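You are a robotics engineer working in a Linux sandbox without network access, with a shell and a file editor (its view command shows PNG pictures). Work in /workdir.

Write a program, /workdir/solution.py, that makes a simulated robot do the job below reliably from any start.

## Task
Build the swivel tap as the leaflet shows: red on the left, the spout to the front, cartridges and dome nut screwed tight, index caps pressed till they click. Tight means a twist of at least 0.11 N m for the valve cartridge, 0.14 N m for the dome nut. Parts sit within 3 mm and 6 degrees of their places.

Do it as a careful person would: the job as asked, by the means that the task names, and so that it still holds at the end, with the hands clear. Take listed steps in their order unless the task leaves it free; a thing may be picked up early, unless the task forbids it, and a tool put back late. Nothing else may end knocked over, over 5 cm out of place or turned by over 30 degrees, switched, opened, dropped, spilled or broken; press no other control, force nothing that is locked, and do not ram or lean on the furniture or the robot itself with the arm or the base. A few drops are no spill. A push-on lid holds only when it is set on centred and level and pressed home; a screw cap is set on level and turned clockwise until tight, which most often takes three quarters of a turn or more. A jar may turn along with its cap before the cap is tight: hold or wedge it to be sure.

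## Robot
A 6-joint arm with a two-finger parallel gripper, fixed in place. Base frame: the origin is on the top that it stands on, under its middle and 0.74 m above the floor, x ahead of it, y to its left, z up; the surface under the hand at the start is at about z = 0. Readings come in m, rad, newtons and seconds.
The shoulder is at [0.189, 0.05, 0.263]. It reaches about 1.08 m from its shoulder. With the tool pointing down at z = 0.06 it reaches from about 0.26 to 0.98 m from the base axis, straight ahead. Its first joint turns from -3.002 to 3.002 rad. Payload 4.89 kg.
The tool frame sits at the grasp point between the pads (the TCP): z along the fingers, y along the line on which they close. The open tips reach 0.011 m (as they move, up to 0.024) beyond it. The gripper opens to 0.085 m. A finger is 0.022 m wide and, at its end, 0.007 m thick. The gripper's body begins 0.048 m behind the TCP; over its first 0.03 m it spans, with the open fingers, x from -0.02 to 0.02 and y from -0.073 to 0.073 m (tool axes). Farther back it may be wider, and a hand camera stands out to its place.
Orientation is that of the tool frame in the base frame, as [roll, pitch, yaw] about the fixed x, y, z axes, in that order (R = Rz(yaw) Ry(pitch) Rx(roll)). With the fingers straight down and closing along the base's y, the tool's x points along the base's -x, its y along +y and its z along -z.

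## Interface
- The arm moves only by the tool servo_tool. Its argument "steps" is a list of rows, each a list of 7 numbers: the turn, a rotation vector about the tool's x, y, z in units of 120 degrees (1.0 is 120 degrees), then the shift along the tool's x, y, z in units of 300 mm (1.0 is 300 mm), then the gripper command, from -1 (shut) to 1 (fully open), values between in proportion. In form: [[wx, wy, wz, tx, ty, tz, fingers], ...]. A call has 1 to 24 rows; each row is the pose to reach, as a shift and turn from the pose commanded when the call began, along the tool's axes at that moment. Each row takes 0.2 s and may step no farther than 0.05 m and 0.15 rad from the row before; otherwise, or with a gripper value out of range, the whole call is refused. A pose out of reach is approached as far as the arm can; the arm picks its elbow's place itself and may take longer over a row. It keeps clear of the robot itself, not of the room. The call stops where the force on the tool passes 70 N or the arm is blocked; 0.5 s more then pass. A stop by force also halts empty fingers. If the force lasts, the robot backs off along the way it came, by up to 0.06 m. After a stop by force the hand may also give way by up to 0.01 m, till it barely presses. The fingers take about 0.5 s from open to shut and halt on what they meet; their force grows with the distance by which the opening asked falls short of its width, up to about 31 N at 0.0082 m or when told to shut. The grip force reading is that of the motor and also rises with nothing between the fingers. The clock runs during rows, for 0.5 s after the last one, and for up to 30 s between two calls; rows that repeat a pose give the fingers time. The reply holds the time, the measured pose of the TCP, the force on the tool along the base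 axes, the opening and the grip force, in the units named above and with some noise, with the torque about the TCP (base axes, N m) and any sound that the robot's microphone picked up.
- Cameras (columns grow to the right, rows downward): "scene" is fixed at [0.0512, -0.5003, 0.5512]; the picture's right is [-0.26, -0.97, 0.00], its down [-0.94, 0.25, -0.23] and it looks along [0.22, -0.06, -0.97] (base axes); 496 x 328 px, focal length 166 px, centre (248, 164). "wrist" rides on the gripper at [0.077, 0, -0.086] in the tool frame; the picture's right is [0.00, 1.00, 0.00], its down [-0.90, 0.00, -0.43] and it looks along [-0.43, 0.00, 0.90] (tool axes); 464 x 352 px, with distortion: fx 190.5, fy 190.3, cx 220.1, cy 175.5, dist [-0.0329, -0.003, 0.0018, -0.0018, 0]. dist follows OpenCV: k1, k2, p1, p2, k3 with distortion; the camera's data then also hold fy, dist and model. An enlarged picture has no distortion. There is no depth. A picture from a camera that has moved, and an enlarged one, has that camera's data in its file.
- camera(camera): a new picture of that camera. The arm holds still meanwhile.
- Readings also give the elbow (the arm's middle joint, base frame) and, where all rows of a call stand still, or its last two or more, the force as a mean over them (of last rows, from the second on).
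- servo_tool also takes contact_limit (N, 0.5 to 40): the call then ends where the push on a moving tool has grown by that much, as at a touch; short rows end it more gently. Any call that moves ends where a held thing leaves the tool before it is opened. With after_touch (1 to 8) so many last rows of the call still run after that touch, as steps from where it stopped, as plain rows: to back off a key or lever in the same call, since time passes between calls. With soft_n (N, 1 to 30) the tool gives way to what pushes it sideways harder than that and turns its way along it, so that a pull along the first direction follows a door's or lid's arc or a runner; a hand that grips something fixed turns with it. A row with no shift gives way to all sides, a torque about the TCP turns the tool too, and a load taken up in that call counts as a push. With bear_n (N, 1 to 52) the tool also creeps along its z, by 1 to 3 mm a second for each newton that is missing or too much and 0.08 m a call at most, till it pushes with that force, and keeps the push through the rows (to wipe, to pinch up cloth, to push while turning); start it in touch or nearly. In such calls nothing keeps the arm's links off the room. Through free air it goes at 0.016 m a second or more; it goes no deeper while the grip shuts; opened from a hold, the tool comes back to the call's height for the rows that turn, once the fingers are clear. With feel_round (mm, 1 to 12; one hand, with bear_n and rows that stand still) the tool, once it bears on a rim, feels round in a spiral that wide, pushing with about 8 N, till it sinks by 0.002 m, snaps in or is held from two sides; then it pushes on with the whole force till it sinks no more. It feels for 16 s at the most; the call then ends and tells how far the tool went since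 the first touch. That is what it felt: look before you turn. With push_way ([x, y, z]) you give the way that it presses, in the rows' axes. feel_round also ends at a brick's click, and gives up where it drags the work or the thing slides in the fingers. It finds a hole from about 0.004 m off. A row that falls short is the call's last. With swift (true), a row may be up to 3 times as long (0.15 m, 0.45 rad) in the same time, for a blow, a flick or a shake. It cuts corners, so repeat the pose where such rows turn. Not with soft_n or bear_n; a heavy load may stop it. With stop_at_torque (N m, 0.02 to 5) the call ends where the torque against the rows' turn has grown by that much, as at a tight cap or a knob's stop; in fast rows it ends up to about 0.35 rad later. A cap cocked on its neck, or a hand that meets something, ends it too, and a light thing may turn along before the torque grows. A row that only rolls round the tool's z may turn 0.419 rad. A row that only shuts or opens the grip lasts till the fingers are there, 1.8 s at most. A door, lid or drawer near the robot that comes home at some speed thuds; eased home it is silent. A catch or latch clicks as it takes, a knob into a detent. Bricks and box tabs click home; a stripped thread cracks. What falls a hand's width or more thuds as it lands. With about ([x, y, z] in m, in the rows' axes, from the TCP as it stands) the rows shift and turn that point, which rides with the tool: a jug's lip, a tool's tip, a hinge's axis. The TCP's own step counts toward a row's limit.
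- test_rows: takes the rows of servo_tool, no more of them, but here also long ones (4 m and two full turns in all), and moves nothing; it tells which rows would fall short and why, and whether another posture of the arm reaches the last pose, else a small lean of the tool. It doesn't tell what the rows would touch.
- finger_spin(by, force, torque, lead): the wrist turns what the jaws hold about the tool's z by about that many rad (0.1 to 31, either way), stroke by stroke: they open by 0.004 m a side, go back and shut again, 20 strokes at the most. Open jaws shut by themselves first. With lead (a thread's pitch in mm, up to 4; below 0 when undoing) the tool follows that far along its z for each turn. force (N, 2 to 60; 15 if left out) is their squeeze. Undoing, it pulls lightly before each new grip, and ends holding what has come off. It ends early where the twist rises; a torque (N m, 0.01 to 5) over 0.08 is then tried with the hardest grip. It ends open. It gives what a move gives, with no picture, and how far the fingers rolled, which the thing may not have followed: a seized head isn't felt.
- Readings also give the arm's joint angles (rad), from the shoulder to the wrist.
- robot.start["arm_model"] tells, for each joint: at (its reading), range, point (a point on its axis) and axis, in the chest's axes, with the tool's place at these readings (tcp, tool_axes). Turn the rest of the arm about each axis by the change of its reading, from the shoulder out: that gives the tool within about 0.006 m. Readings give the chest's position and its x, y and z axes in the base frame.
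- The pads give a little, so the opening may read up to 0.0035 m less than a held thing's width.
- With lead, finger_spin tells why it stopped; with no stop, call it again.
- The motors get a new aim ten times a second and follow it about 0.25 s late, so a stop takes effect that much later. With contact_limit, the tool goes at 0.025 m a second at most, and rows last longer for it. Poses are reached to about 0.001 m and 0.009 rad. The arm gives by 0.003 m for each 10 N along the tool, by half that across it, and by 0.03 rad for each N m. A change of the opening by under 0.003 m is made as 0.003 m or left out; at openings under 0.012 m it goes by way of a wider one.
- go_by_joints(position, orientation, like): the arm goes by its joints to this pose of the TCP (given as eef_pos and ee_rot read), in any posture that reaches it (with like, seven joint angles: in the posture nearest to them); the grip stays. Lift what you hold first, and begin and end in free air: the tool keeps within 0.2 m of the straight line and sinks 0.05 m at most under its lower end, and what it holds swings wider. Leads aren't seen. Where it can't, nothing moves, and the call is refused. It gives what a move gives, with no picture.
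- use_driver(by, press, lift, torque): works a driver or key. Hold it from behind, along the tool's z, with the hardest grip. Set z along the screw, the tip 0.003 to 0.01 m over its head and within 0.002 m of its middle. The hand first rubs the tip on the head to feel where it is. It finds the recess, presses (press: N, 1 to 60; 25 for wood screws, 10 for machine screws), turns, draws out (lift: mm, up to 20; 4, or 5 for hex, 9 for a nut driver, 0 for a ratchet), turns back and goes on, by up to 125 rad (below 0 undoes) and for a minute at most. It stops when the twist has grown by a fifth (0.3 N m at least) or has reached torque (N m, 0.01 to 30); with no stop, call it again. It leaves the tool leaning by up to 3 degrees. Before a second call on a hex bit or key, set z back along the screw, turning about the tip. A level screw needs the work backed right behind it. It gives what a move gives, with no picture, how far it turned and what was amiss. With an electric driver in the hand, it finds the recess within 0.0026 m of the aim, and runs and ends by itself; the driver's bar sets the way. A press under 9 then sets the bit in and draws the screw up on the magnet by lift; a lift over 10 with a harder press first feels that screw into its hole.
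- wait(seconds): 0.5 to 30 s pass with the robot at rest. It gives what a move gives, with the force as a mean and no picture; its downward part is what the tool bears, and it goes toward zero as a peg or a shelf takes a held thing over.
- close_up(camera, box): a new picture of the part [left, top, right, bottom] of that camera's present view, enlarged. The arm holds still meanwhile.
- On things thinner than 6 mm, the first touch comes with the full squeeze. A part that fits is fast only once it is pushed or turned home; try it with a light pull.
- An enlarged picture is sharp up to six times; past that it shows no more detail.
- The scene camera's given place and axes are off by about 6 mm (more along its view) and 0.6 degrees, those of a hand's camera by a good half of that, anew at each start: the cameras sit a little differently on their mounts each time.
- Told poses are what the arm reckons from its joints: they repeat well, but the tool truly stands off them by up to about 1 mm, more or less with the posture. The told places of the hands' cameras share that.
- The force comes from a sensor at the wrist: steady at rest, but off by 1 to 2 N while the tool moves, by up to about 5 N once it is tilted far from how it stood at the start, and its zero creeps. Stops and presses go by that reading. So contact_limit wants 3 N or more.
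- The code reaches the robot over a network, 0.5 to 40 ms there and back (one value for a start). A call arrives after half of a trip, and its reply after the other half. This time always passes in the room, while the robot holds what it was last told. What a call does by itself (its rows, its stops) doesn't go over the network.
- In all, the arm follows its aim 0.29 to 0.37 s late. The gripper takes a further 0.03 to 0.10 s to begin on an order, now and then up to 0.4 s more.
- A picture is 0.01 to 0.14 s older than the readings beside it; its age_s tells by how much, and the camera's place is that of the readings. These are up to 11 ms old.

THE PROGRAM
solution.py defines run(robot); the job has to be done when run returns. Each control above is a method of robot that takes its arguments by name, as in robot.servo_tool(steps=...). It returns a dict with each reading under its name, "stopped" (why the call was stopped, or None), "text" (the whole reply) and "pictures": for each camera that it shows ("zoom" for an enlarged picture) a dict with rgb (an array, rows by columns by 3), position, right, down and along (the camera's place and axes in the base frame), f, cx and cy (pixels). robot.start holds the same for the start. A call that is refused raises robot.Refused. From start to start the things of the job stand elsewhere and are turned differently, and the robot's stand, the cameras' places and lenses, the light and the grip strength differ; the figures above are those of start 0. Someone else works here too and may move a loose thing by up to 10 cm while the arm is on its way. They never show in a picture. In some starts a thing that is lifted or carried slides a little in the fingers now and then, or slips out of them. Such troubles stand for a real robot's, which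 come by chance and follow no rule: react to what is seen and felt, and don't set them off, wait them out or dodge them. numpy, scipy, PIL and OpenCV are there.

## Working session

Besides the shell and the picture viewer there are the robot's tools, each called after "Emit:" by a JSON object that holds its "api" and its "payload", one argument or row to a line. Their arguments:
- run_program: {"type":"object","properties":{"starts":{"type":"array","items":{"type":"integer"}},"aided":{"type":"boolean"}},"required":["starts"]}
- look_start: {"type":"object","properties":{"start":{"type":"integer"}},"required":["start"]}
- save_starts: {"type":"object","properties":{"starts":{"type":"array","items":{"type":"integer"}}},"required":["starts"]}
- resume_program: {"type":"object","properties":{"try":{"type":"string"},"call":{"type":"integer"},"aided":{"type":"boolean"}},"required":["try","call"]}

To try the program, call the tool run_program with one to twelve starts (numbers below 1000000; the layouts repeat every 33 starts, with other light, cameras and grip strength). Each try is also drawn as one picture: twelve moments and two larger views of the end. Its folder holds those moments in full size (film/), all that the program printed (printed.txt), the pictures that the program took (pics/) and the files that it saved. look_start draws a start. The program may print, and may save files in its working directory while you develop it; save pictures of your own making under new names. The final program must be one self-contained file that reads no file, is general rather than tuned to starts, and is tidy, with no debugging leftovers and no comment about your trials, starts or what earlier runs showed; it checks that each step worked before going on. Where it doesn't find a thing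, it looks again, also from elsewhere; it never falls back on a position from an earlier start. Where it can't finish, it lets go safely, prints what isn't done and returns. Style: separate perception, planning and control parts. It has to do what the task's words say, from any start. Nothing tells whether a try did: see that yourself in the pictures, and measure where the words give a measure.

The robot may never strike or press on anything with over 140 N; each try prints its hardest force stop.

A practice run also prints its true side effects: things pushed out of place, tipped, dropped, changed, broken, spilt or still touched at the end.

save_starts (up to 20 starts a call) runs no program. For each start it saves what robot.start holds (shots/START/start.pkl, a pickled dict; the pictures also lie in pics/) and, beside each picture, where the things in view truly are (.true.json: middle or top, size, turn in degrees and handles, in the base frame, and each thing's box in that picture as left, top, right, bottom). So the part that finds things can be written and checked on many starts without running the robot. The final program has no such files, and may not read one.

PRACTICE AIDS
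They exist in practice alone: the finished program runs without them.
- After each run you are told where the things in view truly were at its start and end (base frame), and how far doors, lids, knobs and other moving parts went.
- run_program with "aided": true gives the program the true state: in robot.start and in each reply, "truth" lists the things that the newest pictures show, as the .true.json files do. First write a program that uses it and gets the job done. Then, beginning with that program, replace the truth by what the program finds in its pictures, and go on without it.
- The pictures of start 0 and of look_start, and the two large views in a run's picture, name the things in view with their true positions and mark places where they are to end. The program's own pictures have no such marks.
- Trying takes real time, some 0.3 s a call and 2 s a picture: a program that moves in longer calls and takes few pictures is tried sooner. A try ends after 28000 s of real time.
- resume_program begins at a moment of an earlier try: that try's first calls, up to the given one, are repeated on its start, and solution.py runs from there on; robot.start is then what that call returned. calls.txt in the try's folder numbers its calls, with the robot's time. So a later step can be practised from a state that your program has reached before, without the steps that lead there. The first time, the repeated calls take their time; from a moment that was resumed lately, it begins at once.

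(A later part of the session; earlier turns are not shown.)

```bash
cd /workdir; cat dev/src/22_rims.py dev/src/24_parts.py
```

```text
# ---- circles -------------------------------------------------------------------------

def edge_channels(rgb):
    """Brightness and two tints, scaled so that a step of 0.1 is a plain edge in any of them."""
    red, yellow = tints(rgb)
    return np.stack([0.5 * np.log(rgb.mean(-1) + 15.0), 1.5 * red, 1.5 * yellow], -1)


def ring_offsets(radius, cell):
    """Offsets from the middle of a square kernel that holds a circle, as complex numbers."""
    span = np.arange(-int(radius / cell) - 2, int(radius / cell) + 3) * cell
    return span[None, :] + 1j * span[:, None]


class Plan:
    """A view redrawn as seen from straight above, true to scale at one height."""

    def __init__(self, view, grid, z):
        self.cell = grid.cell
        rgb = view.sample(grid.level(z))
        seen = np.isfinite(rgb[..., 0]).astype(np.float32)
        self.seen = cv2.erode(seen, np.ones((7, 7), np.uint8))
        self.rgb = np.nan_to_num(rgb)
        smooth = cv2.GaussianBlur(edge_channels(self.rgb), (0, 0), 0.9)
        along_y, along_x = np.gradient(smooth, axis=(0, 1))
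        doubled = ((along_x + 1j * along_y) ** 2).sum(-1)
        self.edges = doubled / (np.abs(doubled) + 0.012 ** 2) * self.seen

    def rim(self, radius):
        """For each cell, how much of a circle of this radius shows round it, up to 1."""
        offsets = ring_offsets(radius, self.cell)
        weight = np.exp(-0.5 * ((np.abs(offsets) - radius) / (0.6 * self.cell)) ** 2)
        kernel = weight / weight.sum() * np.exp(2j * np.angle(offsets))
        return self._filter(self.edges.real, kernel.real) + self._filter(self.edges.imag, kernel.imag)

    def band(self, image, inner, outer):
        """For each cell, the mean of an image over a ring-shaped band round it."""
        distance = np.abs(ring_offsets(outer, self.cell))
        kernel = (distance >= inner) & (distance <= outer)
        return self._filter(image * self.seen, kernel / kernel.sum())

    @staticmethod
    def _filter(image, kernel):
        return cv2.filter2D(image.astype(np.float32), -1, kernel.astype(np.float32),
                            borderType=cv2.BORDER_CONSTANT)


def even_contrast(profiles):
    """Like edge_channels for rows of colours, but so that blur leaves an edge in its place."""
    light = (profiles + 15.0) ** 1.4
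    red, green, blue = np.moveaxis(0.36 * light / light.mean((1, 2), keepdims=True), -1, 0)
    return np.stack([(red + green + blue) / 3, red - green, green - blue], -1)


def open_ways(eye, rims, radius, height):
    """The ways from the axis in which a rim isn't covered by a higher one, as seen from the eye."""
    ways = circle(64)
    for other_radius, other_height in rims:
        if other_height > height:
            places = ways * radius + height * UP
            crossings = places + (eye - places) * (other_height - height) / (eye[2] - height)
            ways = ways[np.hypot(crossings[:, 0], crossings[:, 1]) > other_radius + 0.2 * MM]
    return ways


def trace_rims(view, frame, rims, window):
    """The edges that lie nearest to a part's rims, as rows of (place, radius, height); the number
    of places where edges are due; and the share of those that is in view."""
    steps = np.linspace(-2 * window, 2 * window, 41)
    found, seen = [], []
    for radius, height in rims:
        ways = open_ways(frame.to_local(view.camera.p), rims, radius, height)
        if len(ways) == 0:
            continue
        places = frame.to_base(ways[:, None] * (radius + steps)[:, None] + height * UP)
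        profiles = view.sample(places)
        visible = np.isfinite(profiles).all((1, 2))
        slope = ndimage.gaussian_filter1d(even_contrast(np.nan_to_num(profiles)), 2.5, axis=1, order=1, mode='nearest')
        strength = np.linalg.norm(slope, axis=-1) * 2.5 * np.sqrt(2 * np.pi)
        inner = strength[:, 1:-1]
        peaks = (inner > strength[:, :-2]) & (inner >= strength[:, 2:]) & (inner > 0.025)
        merit = peaks * np.sqrt(inner) * np.exp(-0.5 * (steps[1:-1] / window) ** 2)
        for row in np.flatnonzero(visible & (merit.max(1) > 0)):
            k = merit[row].argmax() + 1
            before, peak, after = strength[row, k - 1:k + 2]
            fraction = 0.5 * (before - after) / (before - 2 * peak + after)
            place = places[row, k] + fraction * (places[row, k + 1] - places[row, k])
            found.append([*place, radius, height])
        seen.extend(visible)
    return np.array(found).reshape(-1, 5), len(seen), np.mean(seen)


def rim_errors(view, frame, edges):
    """How far traced edges lie outside the rims of a part with this frame."""
    eye = frame.to_local(view.camera.p)
    rays = frame.to_local(edges[:, :3]) - eye
    hits = eye + rays * ((edges[:, 4] - eye[2]) / rays[:, 2])[:, None]
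    return np.hypot(hits[:, 0], hits[:, 1]) - edges[:, 3]


def fit_rims(views, frame_of, spread, rims, windows=(1.5 * MM, 0.8 * MM, 0.6 * MM)):
    """Fits a part's rims to the edges in some views.

    frame_of turns the unknowns into the part's frame; they start at zero and are expected to stay
    within about `spread`. Gives the frame and the share of the rims that lies on edges.
    """
    spread = np.asarray(spread, float)
    unknowns = np.zeros(len(spread))
    for window in windows:
        traced = [(view, *trace_rims(view, frame_of(unknowns), rims, window)) for view in views]
        traced = [(view, edges, due * max(seen, 0.7)) for view, edges, due, seen in traced if seen >= 0.4]
        if sum(len(edges) for _, edges, _ in traced) < 16:
            return frame_of(unknowns), 0.0

        def misses(x):
            frame = frame_of(x)
            return np.concatenate([rim_errors(view, frame, edges) for view, edges, _ in traced]) / window

        def errors(x):
            miss = misses(x)
            return np.concatenate([0.6 * np.sign(miss) * np.sqrt(np.log1p((miss / 0.3) ** 2)), x / spread])

        unknowns = least_squares(errors, unknowns, x_scale=spread).x
    on_edge = np.exp(-(misses(unknowns) / 0.85) ** 2).sum()
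    return frame_of(unknowns), on_edge / sum(due for _, _, due in traced)


def slid(frame):
    """The frames that differ from this one by a shift across its z axis."""
    return lambda x: Pose(frame.to_base(point(x, 0)), frame.R)


def slid_and_tipped(frame, height):
    """The frames that differ from this one by any shift, and by a tilt about a point of its axis."""
    def frame_of(x):
        R = frame.R @ turn(point(x[3:], 0))
        return Pose(frame.to_base(x[:3] + height * UP) - height * R[:, 2], R)

    return frame_of


def search_rims(view, frame, rims, search):
    """The frame within `search` across the z axis of this one where the rims fit, and how well."""
    grid = Grid(frame, np.full(2, search + rims[0][0] + 4 * MM), 0.6 * MM)
    plans = {height: Plan(view, grid, height) for height in {h for _, h in rims}}
    response = sum(plans[height].rim(radius) for radius, height in rims)
    response[np.linalg.norm(grid.floor - frame.p, axis=-1) > search] = -np.inf
    start = Pose(grid.floor.reshape(-1, 3)[response.argmax()], frame.R)
    return fit_rims([view], slid(start), (3 * MM, 3 * MM), rims)


def locate(view, part, search, shifts=(0.0,)):
    """A part as a close view shows it, near where it is expected.

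    It is taken to have the expected height and tilt unless plainly different ones fit better;
    those are sought from each of the shifts along its axis. Height shows by size, so it is less
    sure for a small part.
    """
    rims = part.kind.rims
    best = Part(part.kind, *search_rims(view, part.frame, rims, search))
    to_beat = best.score + 0.04
    for shift in shifts:
        start, _ = search_rims(view, part.frame.shifted(shift * part.frame.R[:, 2]), rims, search)
        frame, fit = fit_rims([view], slid_and_tipped(start, rims[0][1]), (3 * MM,) * 3 + (0.1, 0.1), rims,
                              (2.5 * MM, 1.5 * MM, 0.8 * MM, 0.6 * MM))
        change = part.frame.inverse().carry(frame)
        if fit > to_beat and (abs(change.p[2]) > (5 * MM) ** 2 / rims[0][0] or lean(change) > np.radians(1.5)):
            best, to_beat = Part(part.kind, frame, fit), fit
    return best


# ---- the camera's mount --------------------------------------------------------------

BODY_MARKS = ([((STATION[colour], -DOT_FRONT, DECK_TOP), [(DOT_RADIUS, 0.0)]) for colour in COLOURS]
              + [((STATION[colour], 0.0, SOCKET_TOP), [(r, 0.0) for r in SOCKET_RIMS]) for colour in COLOURS]
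              + [((0.0, 0.0, STUD_TOP), [(STUD_RIM, 0.0)])])


def sight_marks(view, body, search):
    """The marks of the bare body that a view shows, as (view, place on the body, pixel)."""
    sightings = []
    for mark, rims in BODY_MARKS:
        frame, fit = search_rims(view, Pose(body.to_base(mark), body.R), rims, min(search, 1.5 * rims[0][0]))
        if fit > 0.5:
            sightings.append((view, np.array(mark), view.project(frame.p)))
    return sightings


def solve_mount(sightings, body):
    """The camera's true mount and the body's frame that explain the sightings best, and the
    typical error that is left."""
    spread = np.array([4 * MM] * 3 + [0.008] * 3 + [0.02, 0.02, 0.1])

    def unpack(x):
        mount = Pose(CAMERA_MOUNT.p + x[:3], turn(x[3:6]) @ CAMERA_MOUNT.R)
        return mount, level_frame(body.p[:2] + x[6:8], bearing(body.R[:, 0]) + x[8])

    def misses(x):
        mount, frame = unpack(x)
        result = []
        for view, mark, pixel in sightings:
            view.set_mount(mount)
            place = frame.to_base(mark)
            result.append((view.project(place) - pixel) / view.focal * np.linalg.norm(place - view.camera.p))
        return np.array(result)

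    def errors(x):
        return np.concatenate([misses(x).ravel() / (0.25 * MM), x / spread])

    x = least_squares(errors, np.zeros(9), loss='soft_l1', x_scale=spread).x
    x = least_squares(errors, x, loss='cauchy', x_scale=spread).x
    return (*unpack(x), np.median(np.linalg.norm(misses(x), axis=1)))


# ---- loose parts ---------------------------------------------------------------------

def wood_of(view):
    """The brightness and the two tints of the wooden table in a view."""
    rgb = view.rgb[::4, ::4][view.clear[::4, ::4] > 0]
    red, yellow = tints(rgb)
    wooden = (red > 0.025) & (red < 0.13) & (yellow > 0.035) & (yellow < 0.12)
    if wooden.mean() < 0.05:
        return 135.0, 0.07, 0.07
    return np.median(rgb[wooden].mean(-1)), np.median(red[wooden]), np.median(yellow[wooden])


def looks(rgb, wood):
    """For each look that tells parts apart, how much these colours have it, from 0 to 1."""
    red, yellow = tints(rgb)
    light, warmth = rgb.mean(-1) / wood[0], (red + yellow) / (wood[1] + wood[2])
    found = {colour: likeness(rgb, colour) for colour in COLOURS}
    found['golden'] = ramp(yellow - wood[2], 0.0, 0.06)
    found['grey'] = ramp(warmth, 0.75, 0.45) * ramp(light, 0.3, 0.5) * (1 - found['blue'])
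    found['pale'] = ramp(warmth, 0.85, 0.6) * ramp(light, 0.7, 1.0) * (1 - found['blue'])
    found['wooden'] = ramp(warmth, 0.5, 0.7) * ramp(warmth, 1.9, 1.5)
    found['plain'] = 1 - np.maximum(found['red'], found['blue'])
    found['not grey'], found['not pale'] = 1 - found['grey'], 1 - found['pale']
    return found


def hidden_by_body(view, body, points):
    """Whether the body stands between the camera and these points."""
    eye, local = body.to_local(view.camera.p), body.to_local(points)
    hidden = np.zeros(local.shape[:-1], bool)
    for half, top in ((DECK_HALF, DECK_TOP), (BAR_HALF, 0.1)):
        z = np.maximum(top, local[..., 2:])
        crossing = eye + (local - eye) * (z - eye[2]) / (local[..., 2:] - eye[2])
        hidden |= (np.abs(crossing[..., :2]) < half).all(-1)
    return hidden


def steepness(view, points):
    """A weight that falls as the camera sees these points more from the side."""
    ray = points - view.camera.p
    return (ray[..., 2] ** 2 / (ray ** 2).sum(-1)) ** 2


def match_kinds(view, grid, body, kinds):
    """For each kind and height of rest: how well it matches at each cell, and how well it shows."""
    wood, plans, matches = wood_of(view), {}, {}

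    def plan_at(z):
        if z not in plans:
            plan = Plan(view, grid, z)
            plan.seen[hidden_by_body(view, body, grid.level(z))] = 0
            plans[z] = plan, looks(plan.rgb, wood)
        return plans[z]

    for kind in kinds:
        for rest in kind.rests:
            cues = []
            for name, inner, outer, height in kind.bands:
                plan, look = plan_at(rest + height)
                cues.append(plan.band(look[name], inner, outer))
            plan, _ = plan_at(rest + kind.rims[0][1])
            if kind.bands[0][0] not in COLOURS:
                cues += [plan.rim(radius) / 0.8 for radius, _ in (2 * kind.rims)[:2]]
            match = np.prod(np.clip(cues, 0.05, 1), 0) ** (2 / len(cues))
            matches[kind, rest] = match, ramp(plan.band(plan.seen, 0, kind.radius), 0.7, 1.0)
    return matches


def propose_parts(views, grid, body, kinds):
    """The places on a grid where the views agree that one of these kinds may stand."""
    totals = {}
    for view in views:
        weight = steepness(view, grid.floor)
        for key, (match, shown) in match_kinds(view, grid, body, kinds).items():
            totals[key] = totals.get(key, 0) + np.array([match, np.ones_like(match)]) * shown * weight
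    off_body = (np.abs(body.to_local(grid.floor)[..., :2]) > BOARD_HALF).any(-1)
    proposals = []
    for (kind, rest), (total, weight) in totals.items():
        score = total / np.maximum(weight, 0.4) * off_body
        for row, column in np.argwhere((score > 0.35) & (score == ndimage.maximum_filter(score, 9))):
            proposals.append(Part(kind, level_frame(grid.floor[row, column]).at_height(rest), score[row, column]))
    return proposals


def best_views(views, points, count=3):
    """The views that show most of these points, the steepest first."""
    showing = [view for view in views if np.isfinite(view.sample(points)).mean() > 0.8]
    return sorted(showing, key=lambda view: -steepness(view, points.mean(0)))[:count]


def confirm(views, part):
    """A proposed part, fitted to its rims and scored by them."""
    kind = part.kind
    frame, fit = fit_rims(best_views(views, part.top + circle(8) * kind.radius), slid(part.frame),
                          (3 * MM, 3 * MM), kind.rims, (1.5 * MM, 0.8 * MM))
    usual = abs(frame.p[2] - kind.rests[0]) < MM
    return Part(kind, frame, fit * np.sqrt(part.score) * (1.0 if usual else 0.8))


class SpoutFinder:
    """Finds the spout by its tube: a bar of metal with wood to both sides."""

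    HUB = np.array([(x, 0, z) for x in (-11, 0, 11) for z in (5, 18, 32)]) * MM
    PAST_HUB = np.array([(-24, 0, 8), (-24, 0, 29), (-9, 0, -7), (9, 0, -7), (-9, 0, 44), (9, 0, 44)]) * MM

    def __init__(self, views):
        self.views = views
        self.metal = [1 - looks(view.rgb, wood_of(view))['wooden'] for view in views]

    def match(self, feet, R, lying=False):
        """How well a spout with the axes R matches at each of these places of its foot."""
        line = TUBE @ R.T
        total, weights = 0.0, 0.0
        for view, metal in zip(self.views, self.metal):
            def shown(offsets):
                return view.sample(feet[:, None] + offsets, metal)

            across = unit(np.cross(np.gradient(line, axis=0), feet.mean(0) + line - view.camera.p))
            inside, beside = (np.mean([shown(line + k * MM * across) for k in ks], 0)
                              for ks in ((-4.5, 0, 4.5), (-15, -10.5, 10.5, 15)))
            cues = inside * (1 - beside)
            match = mean_seen(cues, 0.3)
            if lying:
                match = match * mean_seen(shown(self.HUB @ R.T)) * (1 - mean_seen(shown(self.PAST_HUB @ R.T), 0.3))
            weight = ramp(np.isfinite(cues).mean(-1), 0.5, 1.0) * steepness(view, feet)
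            total, weights = total + match * weight, weights + weight
        return total / np.maximum(weights, 0.2)

    def aim(self, hub, angles=np.radians(np.arange(0, 360, 3))):
        """The spout that has this standing hub, and the match of its tube."""
        def posed(angle, dip):
            R = turn(angle * UP) @ turn([0, dip, 0])
            return Pose(point(hub.top - SPOUT.height * R[:, 2], hub.frame.p[2] + SPOUT.radius * np.sin(dip)), R)

        def match(frame):
            return self.match(frame.p[None], frame.R)[0]

        dips = (0.0, NOSE_DIP) if hub.frame.p[2] < 5 * MM else (0.0,)
        rough = max(angles, key=lambda angle: match(posed(angle, 0.0)))
        frame = max((posed(rough + step, dip) for step in np.radians(np.arange(-4, 4.1, 0.5)) for dip in dips), key=match)
        return Part(SPOUT, frame, match(frame))

    def lying(self, grid):
        """The spout as it lies on its side somewhere on a grid, if it does."""
        middles = grid.level(SPOUT.radius)[::3, ::3].reshape(-1, 3)
        shown = [mean_seen(view.sample(middles[:, None] + circle(6) * 10 * MM, metal))
                 for view, metal in zip(self.views, self.metal)]
        middles = middles[np.max(shown, 0) > 0.9]
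        best = Part(SPOUT, grid.frame, 0.0)
        patches = np.floor(middles[:, :2] / 0.1)
        for patch in np.unique(patches, axis=0):
            near = middles[(patches == patch).all(1)][:150]
            for side in (-1, 1):
                best = self._best_lying(near, np.radians(np.arange(0, 360, 4)), side, best)
        return self.refine_lying(best) if best.score > 0 else best

    def refine_lying(self, spout):
        middle = spout.frame.to_base(SPOUT.height / 2 * UP)
        middles = Grid(level_frame(middle), (6 * MM, 6 * MM), 0.6 * MM).level(SPOUT.radius).reshape(-1, 3)
        angles = bearing(spout.frame.R[:, 0]) + np.radians(np.arange(-6, 6.1, 0.5))
        return self._best_lying(middles, angles, np.sign(spout.frame.R[2, 1]), Part(SPOUT, spout.frame, 0.0))

    def _best_lying(self, middles, angles, side, best):
        for angle in angles:
            R = turn(angle * UP) @ turn([0, TUBE_SAG, 0]) @ turn([side * np.pi / 2, 0, 0])
            feet = middles - SPOUT.height / 2 * R[:, 2]
            match = self.match(feet, R, lying=True)
            if match.max() > best.score:
                best = Part(SPOUT, Pose(feet[match.argmax()], R), match.max())
        return best


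def overlap(a, b):
    return any(gap(p, q) < 0.8 * (r + s) for p, r, _ in a.posts() for q, s, _ in b.posts())


def find_parts(views, grid, body, wanted):
    """The loose parts in the views, as far as they are in the list of wanted kinds."""
    candidates = [confirm(views, part) for part in propose_parts(views, grid, body, list(dict.fromkeys(wanted)))]
    hubs = sorted((part for part in candidates if part.kind is SPOUT), key=lambda part: -part.score)[:8]
    candidates = [part for part in candidates if part.kind is not SPOUT]
    if SPOUT in wanted:
        spouts = []
        for hub in hubs:
            spouts.append(SpoutFinder(best_views(views, hub.top[None])).aim(hub))
            spouts[-1].score = np.sqrt(hub.score) * ramp(spouts[-1].score, 0.3, 0.6)
        if max((spout.score for spout in spouts), default=0) < 0.6:
            spouts.append(SpoutFinder(views).lying(grid))
            spouts[-1].score = ramp(spouts[-1].score, 0.2, 0.6)
        candidates += spouts
    found, wanted = [], list(wanted)
    for part in sorted(candidates, key=lambda part: -part.score):
        if part.score > 0.3 and part.kind in wanted and not any(overlap(part, other) for other in found):
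            found.append(part)
            wanted.remove(part.kind)
    return found


def find_stand(parts):
    """The frame of the stand, told by the two cartridges in it; None unless both are there."""
    feet = {colour: part.frame.p for part in parts for colour in COLOURS if part.kind is CARTRIDGE[colour]}
    if len(feet) < 2 or abs(gap(*feet.values()) - (STAND_PLACES['red'] - STAND_PLACES['blue'])) > 6 * MM:
        return None
    angle = bearing(feet['red'] - feet['blue'])
    return level_frame(feet['red'] - STAND_PLACES['red'] * heading(angle), angle)


# ---- the table -----------------------------------------------------------------------

class Ground:
    """Where the table is bare, and the large things that rise from it.

    Pale ones (the leaflet) and dark ones (the robot's own plate) are taken to rise steeply from
    their outlines.
    """

    SLOPE, PALE_TOP, DARK_TOP = 3.0, 0.28, 0.1

    def __init__(self, views, body):
        self.grid = Grid(body, (0.75, 0.55), 5 * MM)
        wooden, light = [], []
        for view in views:
            rgb, wood = view.sample(self.grid.floor), wood_of(view)
            wooden.append(np.where(np.isfinite(rgb[..., 0]), looks(np.nan_to_num(rgb), wood)['wooden'], -1))
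            light.append(np.nan_to_num(rgb.mean(-1)) / wood[0])
        wooden, pale = np.max(wooden, 0), np.max(light, 0) > 0.6
        at_body = (np.abs(body.to_local(self.grid.floor)[..., :2]) < np.add(BOARD_HALF, 0.02)).all(-1)
        foreign = (wooden >= 0) & (wooden < 0.5) & ~at_body
        self.to_edge = self._outside(self._large(wooden < 0.5) & ~at_body)
        self.rises = [(self._outside(self._large(foreign & pale)), self.PALE_TOP),
                      (self._outside(self._large(foreign & ~pale)), self.DARK_TOP)]

    @staticmethod
    def _large(cells):
        cells = cv2.morphologyEx(cells.astype(np.uint8), cv2.MORPH_CLOSE, np.ones((3, 3), np.uint8))
        return cv2.morphologyEx(cells, cv2.MORPH_OPEN, np.ones((13, 13), np.uint8)) > 0

    def _outside(self, cells):
        """For each cell, how far it lies outside these cells; below zero within them."""
        if not cells.any():
            return np.ones(cells.shape)
        return (ndimage.distance_transform_edt(~cells) - ndimage.distance_transform_edt(cells)) * self.grid.cell

    def _read(self, image, points):
        return ndimage.map_coordinates(image, self.grid.index(points), order=1, mode='nearest')

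    def room(self, points):
        """How far points lie inside the open table."""
        return self._read(self.to_edge, points)

    def clearance(self, points, headroom):
        """The least level distance from the points to the things that rise higher."""
        z = points[:, 2] - headroom
        return min(np.where(z < top, self._read(outside, points) + z / self.SLOPE, 1.0).min()
                   for outside, top in self.rises)
```

```bash
cd /workdir; cat dev/src/30_plan.py dev/src/32_choose.py
```

```text
# ======================================================================================
# Planning
# ======================================================================================

def tool_axes(yaw, tilt=0.0):
    """Fingers down with the camera's side towards yaw; a tilt swings the fingers to that side."""
    return turn(yaw * UP) @ np.diag([1.0, -1.0, -1.0]) @ turn([0.0, tilt, 0.0])


class Kinematics:
    """What the arm can reach with its elbow up, and paths that keep the wrist off its stop."""

    SPIN_LIMIT = 2.9

    def __init__(self, start):
        model = start['arm_model']
        points = np.array(model['point']) + start['chest position']
        across = np.array(model['axis'][1])

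        def length(a, b):
            return np.linalg.norm(np.cross(points[b] - points[a], across))

        self.shoulder = point(points[0], points[1][2])
        self.upper_arm, self.forearm = length(1, 3), length(3, 4)
        self.wrist_link = abs((points[6] - points[5]) @ model['axis'][5])
        self.side_offset = (points[5] - points[0]) @ across
        self.hand_length = np.linalg.norm(np.cross(np.array(model['tcp']) - model['point'][5], model['axis'][5]))

    def _wrist(self, p, along):
        """Where the forearm ends, from the shoulder, and the way from there to the hand."""
        wrist = p - self.hand_length * along - self.shoulder
        radius = max(np.hypot(wrist[0], wrist[1]), self.side_offset)
        swing = bearing(wrist) - np.arcsin(self.side_offset / radius)
        across = heading(swing + np.pi / 2)
        outward = unit(np.cross(along, across))
        end = wrist - self.wrist_link * outward
        return np.array([end @ heading(swing), end[2]]), outward

    def spin(self, pose):
        """The angle of the last joint."""
        _, outward = self._wrist(pose.p, pose.R[:, 2])
        return np.arctan2(outward @ pose.R[:, 1], -outward @ pose.R[:, 0])

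    def with_spin(self, p, along, spin):
        _, outward = self._wrist(p, along)
        x = turn(spin * along) @ -outward
        return Pose(p, np.stack([x, np.cross(along, x), along], 1))

    def slack(self, pose):
        """How far inside the arm's reach a pose lies; below zero when it is out of reach."""
        end, _ = self._wrist(pose.p, pose.R[:, 2])
        if abs(self.spin(pose)) > self.SPIN_LIMIT:
            return -1.0
        return min(self.upper_arm + self.forearm - 0.008 - np.linalg.norm(end), end[0] - 0.135)

    def path(self, start, goal, count=40):
        """Poses along the straight way, bent outward where that would pass close to the shoulder."""
        spins = self.spin(start), self.spin(goal)
        nearest = min(gap(start.p, self.shoulder), gap(goal.p, self.shoulder), 0.38)
        poses = []
        for s in np.linspace(0, 1, count):
            p = start.p + s * (goal.p - start.p)
            out = point(p - self.shoulder, 0)
            p = p + unit(out) * max(0.0, nearest - np.linalg.norm(out))
            along = unit((1 - s) * start.R[:, 2] + s * goal.R[:, 2])
            poses.append(self.with_spin(p, along, (1 - s) * spins[0] + s * spins[1]))
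        return poses


def hand_blocks(opening):
    """The fingers and the palm as blocks of eight corners, in the tool frame."""
    pad, tip = opening / 2, tip_reach(opening)
    knuckle = 0.064 + 0.11 * opening

    def block(half_x, *outline):
        return np.array([(x, y, z) for x in (-half_x, half_x) for y, z in outline])

    finger = [
        block(0.011, (pad, tip), (pad + 0.007, tip), (pad, tip - 0.04), (pad + 0.007, tip - 0.04)),
        block(0.009, (pad + 0.007, tip - 0.006), (pad + 0.0135, tip - 0.006),
              (pad + 0.007, tip - 0.04), (pad + 0.0135, tip - 0.04)),
        block(0.019, (pad, tip - 0.038), (pad + 0.016, tip - 0.038), (0.004, -0.075), (0.022, -0.075)),
        block(0.014, (pad + 0.014, tip - 0.039), (pad + 0.033, tip - 0.039), (0.035, -0.085), (knuckle, -0.085)),
    ]
    palm = block(0.02, (-0.018, -0.048), (0.018, -0.048), (-0.04, -0.085), (0.04, -0.085))
    return finger + [corners * (1, -1, 1) for corners in finger] + [palm]


@lru_cache
def hand_points(opening):
    """Points spread over the hand, its camera and the wrist, in the tool frame."""
    def box(xs, ys, zs):
        return np.array([(x, y, z) for x in xs for z in zs for y in ys])

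    blocks = hand_blocks(opening) + [box((0.058, 0.102), (-0.017, 0.017), (-0.076, -0.118)),
                                     box((-0.058, -0.03), (-0.019, 0.019), (-0.082, -0.13))]
    points = []
    for corners in blocks:
        cube = corners.reshape(2, 2, 2, 3)
        for axis in range(3):
            span = np.linalg.norm(np.diff(cube, axis=axis), axis=-1).max()
            shares = np.linspace(0, 1, int(span / (0.012 if axis == 1 else 0.009)) + 2)
            cube = np.moveaxis(np.tensordot(np.stack([1 - shares, shares], 1), cube, (1, axis)), 0, axis)
        points.append(cube.reshape(-1, 3))
    points += [circle(16) * 0.04 - z * UP for z in np.arange(0.088, 0.3, 0.03)]
    return np.concatenate(points)


class Obstacles:
    """Upright posts (place, radius, top) and blocks (frame, half sizes, top) on the ground."""

    def __init__(self, posts, blocks, ground):
        self.places, self.radii, self.tops = (np.array(column) for column in zip(*posts))
        self.blocks, self.ground = blocks, ground

    def clearance(self, points, headroom=1.5 * MM):
        """The least level distance from the points to what they don't pass over with this headroom."""
        least = 0.1 if self.ground is None else min(0.1, self.ground.clearance(points, headroom))
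        low = points[points[:, 2] - headroom < self.tops.max()]
        if len(low) == 0:
            return least
        near = np.linalg.norm(self.places[:, :2] - low[:, :2].mean(0), axis=1) < 0.25
        beside = np.linalg.norm(low[:, None, :2] - self.places[near, :2], axis=-1) - self.radii[near]
        least = beside[low[:, 2:] - headroom < self.tops[near]].min(initial=least)
        for frame, half, top in self.blocks:
            over = np.abs(frame.to_local(low[low[:, 2] - headroom < top])[:, :2]) - half
            least = (np.linalg.norm(np.maximum(over, 0), axis=1) + np.minimum(over.max(1), 0)).min(initial=least)
        return least


class Bench:
    """What is known of the work: the body, the stand, the loose parts and what is built."""

    def __init__(self, body):
        self.body, self.stand, self.ground = body, None, None
        self.loose, self.built = [], []

    def seated(self, kind, station):
        """A part as it is when it is home, with its x axis to the front."""
        return Part(kind, self.body.carry(Pose(point((STATION[station], 0), kind.seat), turn(-np.pi / 2 * UP))))

    def finished(self):
        return [self.seated(*step) for step in STEPS]

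    def obstacles(self, parts=None, apart_from=None):
        """The body, the stand and the parts (all, unless some are given).

        With apart_from, a part, that part is left out, and so is all that stands on its axis.
        """
        parts = self.loose + self.built if parts is None else parts
        posts = [post for part in parts if part is not apart_from for post in part.posts()]
        posts += [(self.body.to_base([STATION[name], 0, 0]), *size) for name, size in FITTINGS.items()]
        blocks = [(self.body, BOARD_HALF, BOARD_TOP), (self.body, DECK_HALF, DECK_TOP), (self.body, BAR_HALF, BAR_TOP)]
        if self.stand is not None:
            posts.append((self.stand.to_base([STAND_PLACES['peg'], 0, 0]), PEG_RADIUS, PEG_TOP))
            blocks.append((self.stand, STAND_HALF, STAND_TOP))
        if apart_from is not None:
            posts = [post for post in posts if gap(post[0], apart_from.frame.p) > 6 * MM]
        return Obstacles(posts, blocks, self.ground)


class Grip(NamedTuple):
    """A way to hold a part."""
    hold: Pose        # the tool's pose in the part's frame
    width: float
    opening: float    # of the fingers as they come and go
    use: str          # 'fit' it to the tap, 'stand' it on the table first, or only 'shift' it as it lies


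class Option(NamedTuple):
    """A pose to travel to, and what is planned from there."""
    cost: float
    above: Pose
    target: Pose = None
    grip: Grip = None


def hold_at(width, tips, yaw, tilt):
    """The tool's pose round an upright axis, with the lowest corner of the fingertips at `tips`."""
    R = tool_axes(yaw, tilt)
    crossing = -7.5 * MM * np.clip(tilt / np.radians(20), -1, 1)
    height = tips + (11 * MM - abs(crossing)) * abs(np.sin(tilt))
    return Pose(height * UP - R @ (crossing, 0, tip_reach(width)), R)


class Planner:
    """Ranks viewpoints, grips, ways to fit or set down a part, and routes between them."""

    YAWS = np.radians(np.arange(0, 360, 15))
    TILTS = np.radians([10, 20, 30, 45, 55, -10, -20, -30, -45, -55])
    LINE_OF_SIGHT = unit(np.array([-0.14, 0.0, 1.0]))    # the middle of what the fingers leave free
    OVER_LOOSE, OVER_TAP = 0.095, 0.152                  # heights that clear any loose part, and the tap

    def __init__(self, kinematics, bench):
        self.kinematics, self.bench = kinematics, bench

    def _strain(self, now, *poses):
        """A cost for poses at the edge of the reach or far from the present one; None beyond it."""
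        slack = min(self.kinematics.slack(pose) for pose in poses)
        if slack < 4 * MM:
            return None
        spin = self.kinematics.spin(poses[0])
        return (0.5 * ramp(slack, 0.04, 0.0) + 0.3 * ramp(abs(spin), 2.3, 2.9)
                + 0.03 * abs(spin - self.kinematics.spin(now)))

    @staticmethod
    def _ranked(options):
        return sorted(options, key=lambda option: option.cost)

    @staticmethod
    def _lifted(pose, points, height):
        """The pose straight above this one at which the lowest of these points has that height."""
        return pose.shifted((height - pose.to_base(points)[:, 2].min()) * UP)

    def viewpoints(self, now, place, distance):
        """Poses that show a place from about straight above."""
        options = []
        for tilt, yaw in product(np.radians([8, 0, 18, -10, 28, -20, 40, -32]), self.YAWS):
            R = tool_axes(yaw, tilt)
            pose = Pose(place - R @ (CAMERA_MOUNT.p + distance * self.LINE_OF_SIGHT), R)
            strain = self._strain(now, pose)
            if strain is not None:
                options.append(Option(strain + 2 * abs(tilt - np.radians(8)) + 0.4 * gap(pose.p, now.p), pose))
        return self._ranked(options)

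    def _holds(self, part):
        """The ways to hold a part, as (hold, width, use, cost)."""
        kind = part.kind
        yaws = (-np.pi / 2, np.pi / 2) if kind is SPOUT or lean(part.frame) > 0.5 else self.YAWS
        for tilt, yaw in product((0.0, *self.TILTS), yaws):
            hold = hold_at(kind.width, kind.tips, yaw, tilt)
            if tilt == 0 and (kind is not SPOUT or self._can_fit_spout(hold)):
                yield hold, kind.width, 'fit', 0.0
            else:
                yield hold, kind.width, 'stand', 1.5 + 2 * abs(tilt) + 0.2 * (tilt < 0)
        if kind is SPOUT and lean(part.frame) > 0.5:
            before, place, after = part.frame.to_base(TUBE[2:5])
            site = part.frame.inverse().carry(level_frame(place, bearing(after - before)))
            for tilt, yaw in product((0.0, *self.TILTS), (0.0, np.pi)):
                hold = site.carry(hold_at(2 * TUBE_RADIUS, 2 * MM, yaw, tilt))
                yield hold, 2 * TUBE_RADIUS, 'shift', 6 + 2 * abs(tilt)

    def _can_fit_spout(self, hold):
        return self.kinematics.slack(self.bench.seated(SPOUT, 'middle').frame.carry(hold)) > 0.01

    def _free_grips(self, now, part, obstacles, uses):
        """The grips for these uses that are in reach and leave the hand clear."""
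        for hold, width, use, cost in self._holds(part):
            pose = part.frame.carry(hold)
            if use not in uses or pose.R[2, 2] > -0.55 or abs(pose.R[2, 1]) > 0.25:
                continue
            above = self._lifted(pose, hand_points(width), self.OVER_LOOSE)
            above = above.at_height(max(above.p[2], pose.p[2] + part.kind.height - part.kind.tips + 0.015))
            strain = self._strain(now, pose, above)
            if strain is None or pose.to_base(hand_points(width))[:, 2].min() < 0.5 * MM:
                continue
            for spare, extra_cost in ((14 * MM, 0.0), (7 * MM, 0.5)):
                clearance = obstacles.clearance(pose.to_base(hand_points(width + spare)))
                if clearance > 2 * MM:
                    yield Option(cost + strain + extra_cost + 0.8 * ramp(clearance, 15 * MM, 0.0),
                                 above, pose, Grip(hold, width, width + spare, use))
                    break

    def grips(self, now, part):
        return self._ranked(self._free_grips(now, part, self.bench.obstacles(apart_from=part),
                                             ('fit', 'stand', 'shift')))

    def hemmed_in(self, now, coming):
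        """The loose parts that can't be gripped well any more once another part is on the tap."""
        def free(part, others):
            grips = self._free_grips(now, part, self.bench.obstacles(others), ('fit',))
            return any(option.grip.opening > option.grip.width + 0.01 for option in grips)

        return [part for part in self.bench.loose
                if not free(part, self.bench.built + [coming]) and free(part, self.bench.built)]

    def fittings(self, now, seated, grip):
        """The ways to bring a held part over its station."""
        obstacles = self.bench.obstacles(apart_from=seated)
        options = []
        for yaw in (0.0,) if seated.kind is SPOUT else self.YAWS:
            frame = Pose(seated.frame.p, turn(yaw * UP) @ seated.frame.R)
            pose, above = frame.carry(grip.hold), frame.at_height(self.OVER_TAP).carry(grip.hold)
            strain = self._strain(now, pose, above)
            clearance = obstacles.clearance(pose.to_base(hand_points(grip.width + 10 * MM)))
            if strain is not None and clearance > 0:
                options.append(Option(strain + 0.2 * abs(self.kinematics.spin(pose))
                                      + ramp(clearance, 15 * MM, 0.0), above, pose))
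        return self._ranked(options)

    def set_downs(self, now, part, grip):
        """The ways to set a held part down where it can be gripped better, the nearest first."""
        kind, bench = part.kind, self.bench
        if grip.use == 'shift':
            resting, next_use = part.frame, 'stand'
        else:
            dip = NOSE_DIP if kind is SPOUT else 0.0
            resting, next_use = Pose(kind.radius * np.sin(dip) * UP, turn([0, dip, 0])), 'fit'
        obstacles = bench.obstacles([other for other in bench.loose if other is not part] + bench.finished())
        spots = Grid(bench.body, (0.4, 0.26), 0.025).floor.reshape(-1, 3)
        spots = [spot for spot in spots[bench.ground.room(spots) > 0.1]
                 if self.kinematics.slack(self.kinematics.with_spin(point(spot, 0.1), -UP, 0.0)) > 0.09
                 and obstacles.clearance(spot + circle(12) * kind.radius) > 0.045]
        for spot in sorted(spots, key=lambda spot: gap(spot, now.p)):
            options = []
            for yaw in self.YAWS[::2]:
                placed = Part(kind, Pose(point(spot, resting.p[2]), turn(yaw * UP) @ resting.R))
                pose = placed.frame.carry(grip.hold)
                outline = np.concatenate([placed.surface(), pose.to_base(hand_points(grip.opening))])
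                above = pose.shifted(self.OVER_LOOSE * UP)
                strain = self._strain(now, pose, above)
                if (strain is not None and outline[:, 2].min() > -3 * MM and obstacles.clearance(outline) > 0.015
                        and bench.ground.room(placed.surface()).min() > 0.03
                        and any(self._free_grips(now, placed, obstacles, (next_use,)))):
                    options.append(Option(strain, above, pose))
            yield from self._ranked(options)[:2]

    def routes(self, start, goal, points):
        """Lists of poses that take these points of the tool to a goal, over all that is in the way."""
        obstacles = self.bench.obstacles()
        floor = min(self.OVER_LOOSE, *(pose.to_base(points)[:, 2].min() for pose in (start, goal))) - 5 * MM

        def raised(pose, height):
            higher = (pose.at_height(z) for z in np.arange(height, pose.p[2], -0.01))
            return next((other for other in higher if self.kinematics.slack(other) > 0.01), pose)

        def clear(a, b):
            for pose in self.kinematics.path(a, b, 16):
                swept = pose.to_base(points)
                if swept[:, 2].min() < floor or obstacles.clearance(swept, 0.012) < 0.012:
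                    return False
            return True

        for by_the_tap in (False, True):
            for height in (0.0, 0.17, 0.2, 0.23, 0.27, 0.32, 0.37):
                legs = [raised(start, height), raised(goal, height)]
                if by_the_tap:
                    spin = np.mean([self.kinematics.spin(pose) for pose in legs])
                    legs.insert(1, self.over_tap(max(height, 0.25), spin))
                if all(clear(a, b) for a, b in zip(legs, legs[1:])):
                    yield legs + [goal]
                    break

    def over_tap(self, height, spin=0.0):
        return self.kinematics.with_spin(point(self.bench.body.p, height), -UP, spin)
```

```bash
cd /workdir; cat dev/src/40_control.py dev/trace.py tmp/rp.py
```

```text
# ======================================================================================
# Control
# ======================================================================================

class Trouble(Exception):
    """A step did not go as planned."""


class Arm:
    """Moves the tool by poses in the base frame, and keeps track of the pose last commanded."""

    ROW_SHIFT, ROW_TURN, MAX_ROWS = 0.045, 0.115, 24

    def __init__(self, robot):
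        self.robot = robot
        self.kinematics = Kinematics(robot.start)
        self.clicks = 0
        self._read(robot.start)
        self.aim = self.pose
        self.asked_opening = min(self.opening, FULL_OPENING)

    def _read(self, reply):
        self.clicks += any(line.startswith('heard') and ('snap' in line or 'click' in line)
                           for line in reply.get('text', '').splitlines())
        self.pose = Pose(np.array(reply['eef_pos']), Rotation.from_euler('xyz', reply['ee_rot']).as_matrix())
        self.opening = reply['opening']
        return reply.get('stopped')

    def _rows(self, poses):
        """The poses as rows; a turn goes on past half a circle the way it began."""
        rows, before = [], np.zeros(3)
        for pose in poses:
            rotation = turn_between(self.aim.R, pose.R)
            other_way = rotation * (1 - 2 * np.pi / max(np.linalg.norm(rotation), 1e-9))
            if rotation.any() and np.linalg.norm(other_way - before) < np.linalg.norm(rotation - before):
                rotation = other_way
            before = rotation
            rows.append([*rotation / np.radians(120), *self.aim.to_local(pose.p) / 0.3,
                         2 * self.asked_opening / FULL_OPENING - 1])
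        return rows

    def _servo(self, poses, **options):
        """Goes through the poses, one row each; gives the reason of a stop, if there is one."""
        for first in range(0, len(poses), self.MAX_ROWS):
            batch = poses[first:first + self.MAX_ROWS]
            stopped = self._read(self.robot.servo_tool(steps=self._rows(batch), **options))
            if stopped:
                return stopped
            self.aim = batch[-1]
        return None

    def _paced(self, path, pace):
        """Rows along a path that start and end gently."""
        steps = [max(np.linalg.norm(b.p - a.p) / self.ROW_SHIFT,
                     np.linalg.norm(turn_between(a.R, b.R)) / self.ROW_TURN) for a, b in zip(path, path[1:])]
        progress = np.concatenate([[0], np.cumsum(steps)]) / pace
        count = int(np.ceil(progress[-1] + 2 * min(1.0, progress[-1])))
        speeds = np.minimum(1.0, (np.minimum(np.arange(count), np.arange(count)[::-1]) + 1) / 3)
        rows = []
        for reached in np.cumsum(speeds) / max(speeds.sum(), 1e-9) * progress[-1]:
            position = np.interp(reached, progress, np.arange(len(path)))
            k = min(int(position), len(path) - 2)
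            rows.append(between(path[k], path[k + 1], position - k))
        return rows

    def travel(self, *goals, pace=1.0):
        """Moves through free air, from goal to goal."""
        rows, start = [], self.aim
        for goal in goals:
            rows += self._paced(self.kinematics.path(start, goal), pace)
            start = goal
        stopped = self._servo(rows + [start])
        if stopped or np.linalg.norm(self.pose.p - start.p) > 0.01:
            self.aim = self.pose
            raise Trouble(f'a free move ended early: {stopped}')
        self.aim = between(self.aim, self.pose, 0.6)

    def can_reach(self, *goals):
        """Whether the robot itself finds the way through these goals free."""
        poses, start = [], self.aim
        for goal in goals:
            poses += self.kinematics.path(start, goal, self.MAX_ROWS // len(goals) + 1)[1:]
            start = goal
        try:
            verdict = self.robot.test_rows(steps=self._rows(poses))
        except self.robot.Refused:
            return True
        return 'row' not in str(verdict.get('would fall short', ''))

    def settle_at(self, p, tolerance=0.35 * MM):
        """Nudges the tool until it reads this position; the joints move in small steps."""
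        for _ in range(4):
            miss = p - self.pose.p
            if gap(p, self.pose.p) < tolerance and abs(miss[2]) < 1.0 * MM:
                return
            stopped = self._servo([self.aim.shifted(0.8 * miss)] * 2)
            if stopped:
                self.aim = self.pose
                raise Trouble(f'a small move ended early: {stopped}')

    def probe(self, shift, limit, step):
        """Moves straight on until the push has grown by `limit`; tells whether it has."""
        start, count = self.aim, int(np.ceil(np.linalg.norm(shift) / step))
        poses = [start.shifted(shift * (k + 1) / count) for k in range(count)]
        stopped = self._servo(poses, contact_limit=limit)
        if stopped:
            way = unit(shift)
            self.aim = start.shifted(way * ((self.pose.p - start.p) @ way))
            if 'changed by as much as was asked' not in stopped:
                self.aim = self.pose
                raise Trouble(f'a guarded move ended early: {stopped}')
        return bool(stopped)

    def bear(self, force, **options):
        """Pushes along the tool with this force for a moment."""
        self._servo([self.aim] * 3, bear_n=force, **options)
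        self.aim = self.pose

    def screw(self, pitch, twist):
        """Turns what is between the jaws clockwise for a while; tells whether it has got tight."""
        stopped = self._read(self.robot.finger_spin(by=14.0, force=20, torque=twist, lead=pitch))
        self.aim, self.asked_opening = self.pose, self.opening
        return 'rose to the torque' in (stopped or '')

    def jump(self, goal):
        """Goes by the joints, where no straight way is free."""
        try:
            self._read(self.robot.go_by_joints(position=goal.p.tolist(),
                                               orientation=Rotation.from_matrix(goal.R).as_euler('xyz').tolist()))
        except self.robot.Refused as refusal:
            raise Trouble(f'the arm finds no way: {refusal}') from None
        self.aim = self.pose

    def set_opening(self, opening):
        self.asked_opening = float(np.clip(opening, 0.0, FULL_OPENING))
        self._servo([self.aim])


def between(a, b, share):
    return Pose(a.p + share * (b.p - a.p), a.R @ turn(share * turn_between(a.R, b.R)))


class Camera:
    """Takes pictures, most of them with the wrist camera."""

    def __init__(self, robot, arm):
        self.robot, self.arm = robot, arm
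        self.lens = robot.start['pictures']['wrist']
        self.mount = CAMERA_MOUNT

    def scene(self):
        return View(self.robot.camera(camera='scene')['pictures']['scene'])

    def whole(self):
        return View(self.robot.camera(camera='wrist')['pictures']['wrist'], self.mount, hand_blocks(self.arm.opening))

    def close(self, place, radius, in_hand=False):
        """A view of the ball with this radius round a place, as far as the camera can see it."""
        tool = self.arm.pose
        local = Pose(tool.to_base(self.mount.p), tool.R @ self.mount.R).to_local(place)
        size = np.array(self.lens['rgb'].shape[1::-1])
        middle = local[:2] / local[2] * self.lens['f'] + (self.lens['cx'], self.lens['cy'])
        half = size * np.clip(self.lens['f'] * radius * np.linalg.norm(local) / local[2] ** 2 / size[1], 1 / 12, 0.5)
        middle = np.clip(middle, half, size - half)
        box = [int(round(value)) for value in (*(middle - half), *(middle + half))]
        picture = self.robot.close_up(camera='wrist', box=box)['pictures']['zoom']
        return View(picture, self.mount, None if in_hand else hand_blocks(self.arm.opening))




import pickle as _pk, time as _tm, traceback as _tb
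_LOG=open('log.txt','w')
def _log(*a): print(*a,file=_LOG,flush=True)
def _f(x,k=1e3): return np.round(np.asarray(x,float)*k,1).tolist()
class Rec:
    def __init__(s,r): s._r=r; s.pics=[]; s.start=r.start; s.Refused=r.Refused; s.truth=r.start.get('truth',[]); s.n=0; s.w=r.start['opening']; s.t=0; s.tag=[]
    def __getattr__(s,n):
        f=getattr(s._r,n)
        def g(**k):
            rep=f(**k); s.n+=1
            if 'truth' in rep and rep.get('pictures'): s.truth=rep['truth']
            if n=='test_rows':
                if 'row' in str(rep.get('would fall short','')): _log('      #%d refused'%s.n,str(rep['would fall short'])[:110])
            elif 'eef_pos' in rep:
                s.w=rep['opening']; s.t=rep['t']
                heard=[l for l in rep['text'].splitlines() if l.startswith(('heard','fingers rolled','the tool went'))]
                o={a:b for a,b in k.items() if a!='steps'}
                _log('      #%d %.0fs'%(s.n,rep['t']),n[:6],len(k.get('steps',[])),o or '',_f(rep['eef_pos']),'F',rep['force'],'w',_f(rep['opening']),rep['grip_force'],*heard,(rep['stopped'] or '')[:130].replace('the force on the tool changed by as much as was asked; the commanded pose now lies on the row\'s line, as far along as the tool got','touch')[:130])
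            if n in('camera','close_up'):
                for c,p in rep.get('pictures',{}).items(): s.pics.append({**p,'rgb':cv2.imencode('.png',p['rgb'])[1],'tag':'/'.join(s.tag),'w':s.w,'n':s.n,'truth':rep.get('truth')})
            return rep
        return g
def _d(a):
    if isinstance(a,Part): return f'<{a.kind.name} {_f(a.frame.p)} lean {np.degrees(lean(a.frame)):.1f} yaw {np.degrees(bearing(a.frame.R[:,0])):.1f} s {a.score:.2f}>'
    if isinstance(a,Kind): return a.name
    if isinstance(a,Grip): return f'<grip {a.use} {_f(a.opening)} tilt {np.degrees(np.arccos(np.clip(-a.hold.R[2,2],-1,1))):.0f}>'
    if isinstance(a,Option): return f'<opt {a.cost:.2f} {_f(a.above.p)} {_d(a.grip)}>'
    if isinstance(a,str): return a
    return ''
def _wrap(name):
    f=getattr(Job,name)
    def g(self,*a,**k):
        r=self.arm.robot; r.tag.append(name); t=_tm.process_time()
        if name not in('go','look_closely'): _log('  '*len(r.tag)+name,*map(_d,a))
        try: out=f(self,*a,**k)
        except Trouble as e: _log('  '*len(r.tag)+'!! '+name,e); raise
        finally: r.tag.pop()
        if name in('go','look_closely'): _log('  '*len(r.tag)+'  '+name,'#%d'%r.n,*map(_d,a),'->',_d(out),'%.1fs'%(_tm.process_time()-t))
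        if name=='look_closely' and r.truth:
            c=a[0].frame.to_base([0.0615,0,0.0305] if a[0].kind is SPOUT else [0,0,a[0].kind.height/2]); u=min(r.truth,key=lambda u:np.linalg.norm(u['centre']-c)); _log('          truth',u['name'],u['centre'],u['yaw'],u['tilt'])
        if name=='survey':
            for p in self.bench.loose: _log('       ',_d(p))
        if name=='calibrate': _log('     mount',_f(self.camera.mount.p-CAMERA_MOUNT.p),'body',_f(self.bench.body.p),np.degrees(bearing(self.bench.body.R[:,0])))
        return out
    setattr(Job,name,g)
for _n in 'build go withdraw find_tap calibrate survey look_closely make_room fetch pick set_down let_go recover line_up set_on fasten press_home check_seat'.split():
    if hasattr(Job,_n): _wrap(_n)
_locate=locate
def locate(view,part,*a):
    o=_locate(view,part,*a)
    if o.score<=0.55: _log('          low',_d(o))
    return o
def run(robot):
    robot=Rec(robot); job=Job(robot)
    try: job.run()
    except Exception: _log(_tb.format_exc()); print(_tb.format_exc()[-600:])
    finally:
        b=job.bench.body
        _pk.dump(dict(pics=robot.pics,body=None if b is None else tuple(b),mount=tuple(job.camera.mount)),open('d.pkl','wb'))
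        print('calls',robot.n,'t',robot.t,'cpu',round(_tm.process_time()))
import sys,time,pickle,glob; sys.path[:0]=['/workdir/dev','/workdir/tmp']
from sol import *; from mont import mont
def u8(rgb): return np.clip(np.nan_to_num(rgb),0,255).astype(np.uint8)[:,:,::-1].copy()
def load(run):
    D=pickle.load(open(f'/workdir/runs/{run}/d.pkl','rb')); mount=Pose(*D['mount']); V={}
    for p in D['pics']:
        p['rgb']=cv2.imdecode(p['rgb'],1)
        v=View(p,mount,None if 'line_up' in p['tag'] or p['tag']=='find_tap' else hand_blocks(p['w'])); v.tag=p['tag']; v.truth=p['truth']; v.zoomed='dist' not in p; v.w=p['w']; V[p['n']]=v
    return Pose(*D['body']),V
def draw(v,parts=(),label=''):
    im=u8(v.rgb)
    for q in parts:
        for r,h in q.kind.rims:
            for x,y in v.project(q.frame.to_base(circle(24)*r+h*UP)): cv2.circle(im,(int(x),int(y)),1,(0,255,0),-1)
    cv2.putText(im,label,(3,16),0,0.55,(0,255,255),1); return im
if __name__=='__main__':   # cols scale run:n,n,n ...
    ims=[]
    for a in sys.argv[3:]:
        run,ns=a.split(':'); b,V=load(run)
        ims+=[draw(V[int(n)],(),f'{run} #{n}') for n in ns.split(',')]
    mont(ims,'/workdir/tmp/a.png',int(sys.argv[1]),float(sys.argv[2]))
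```

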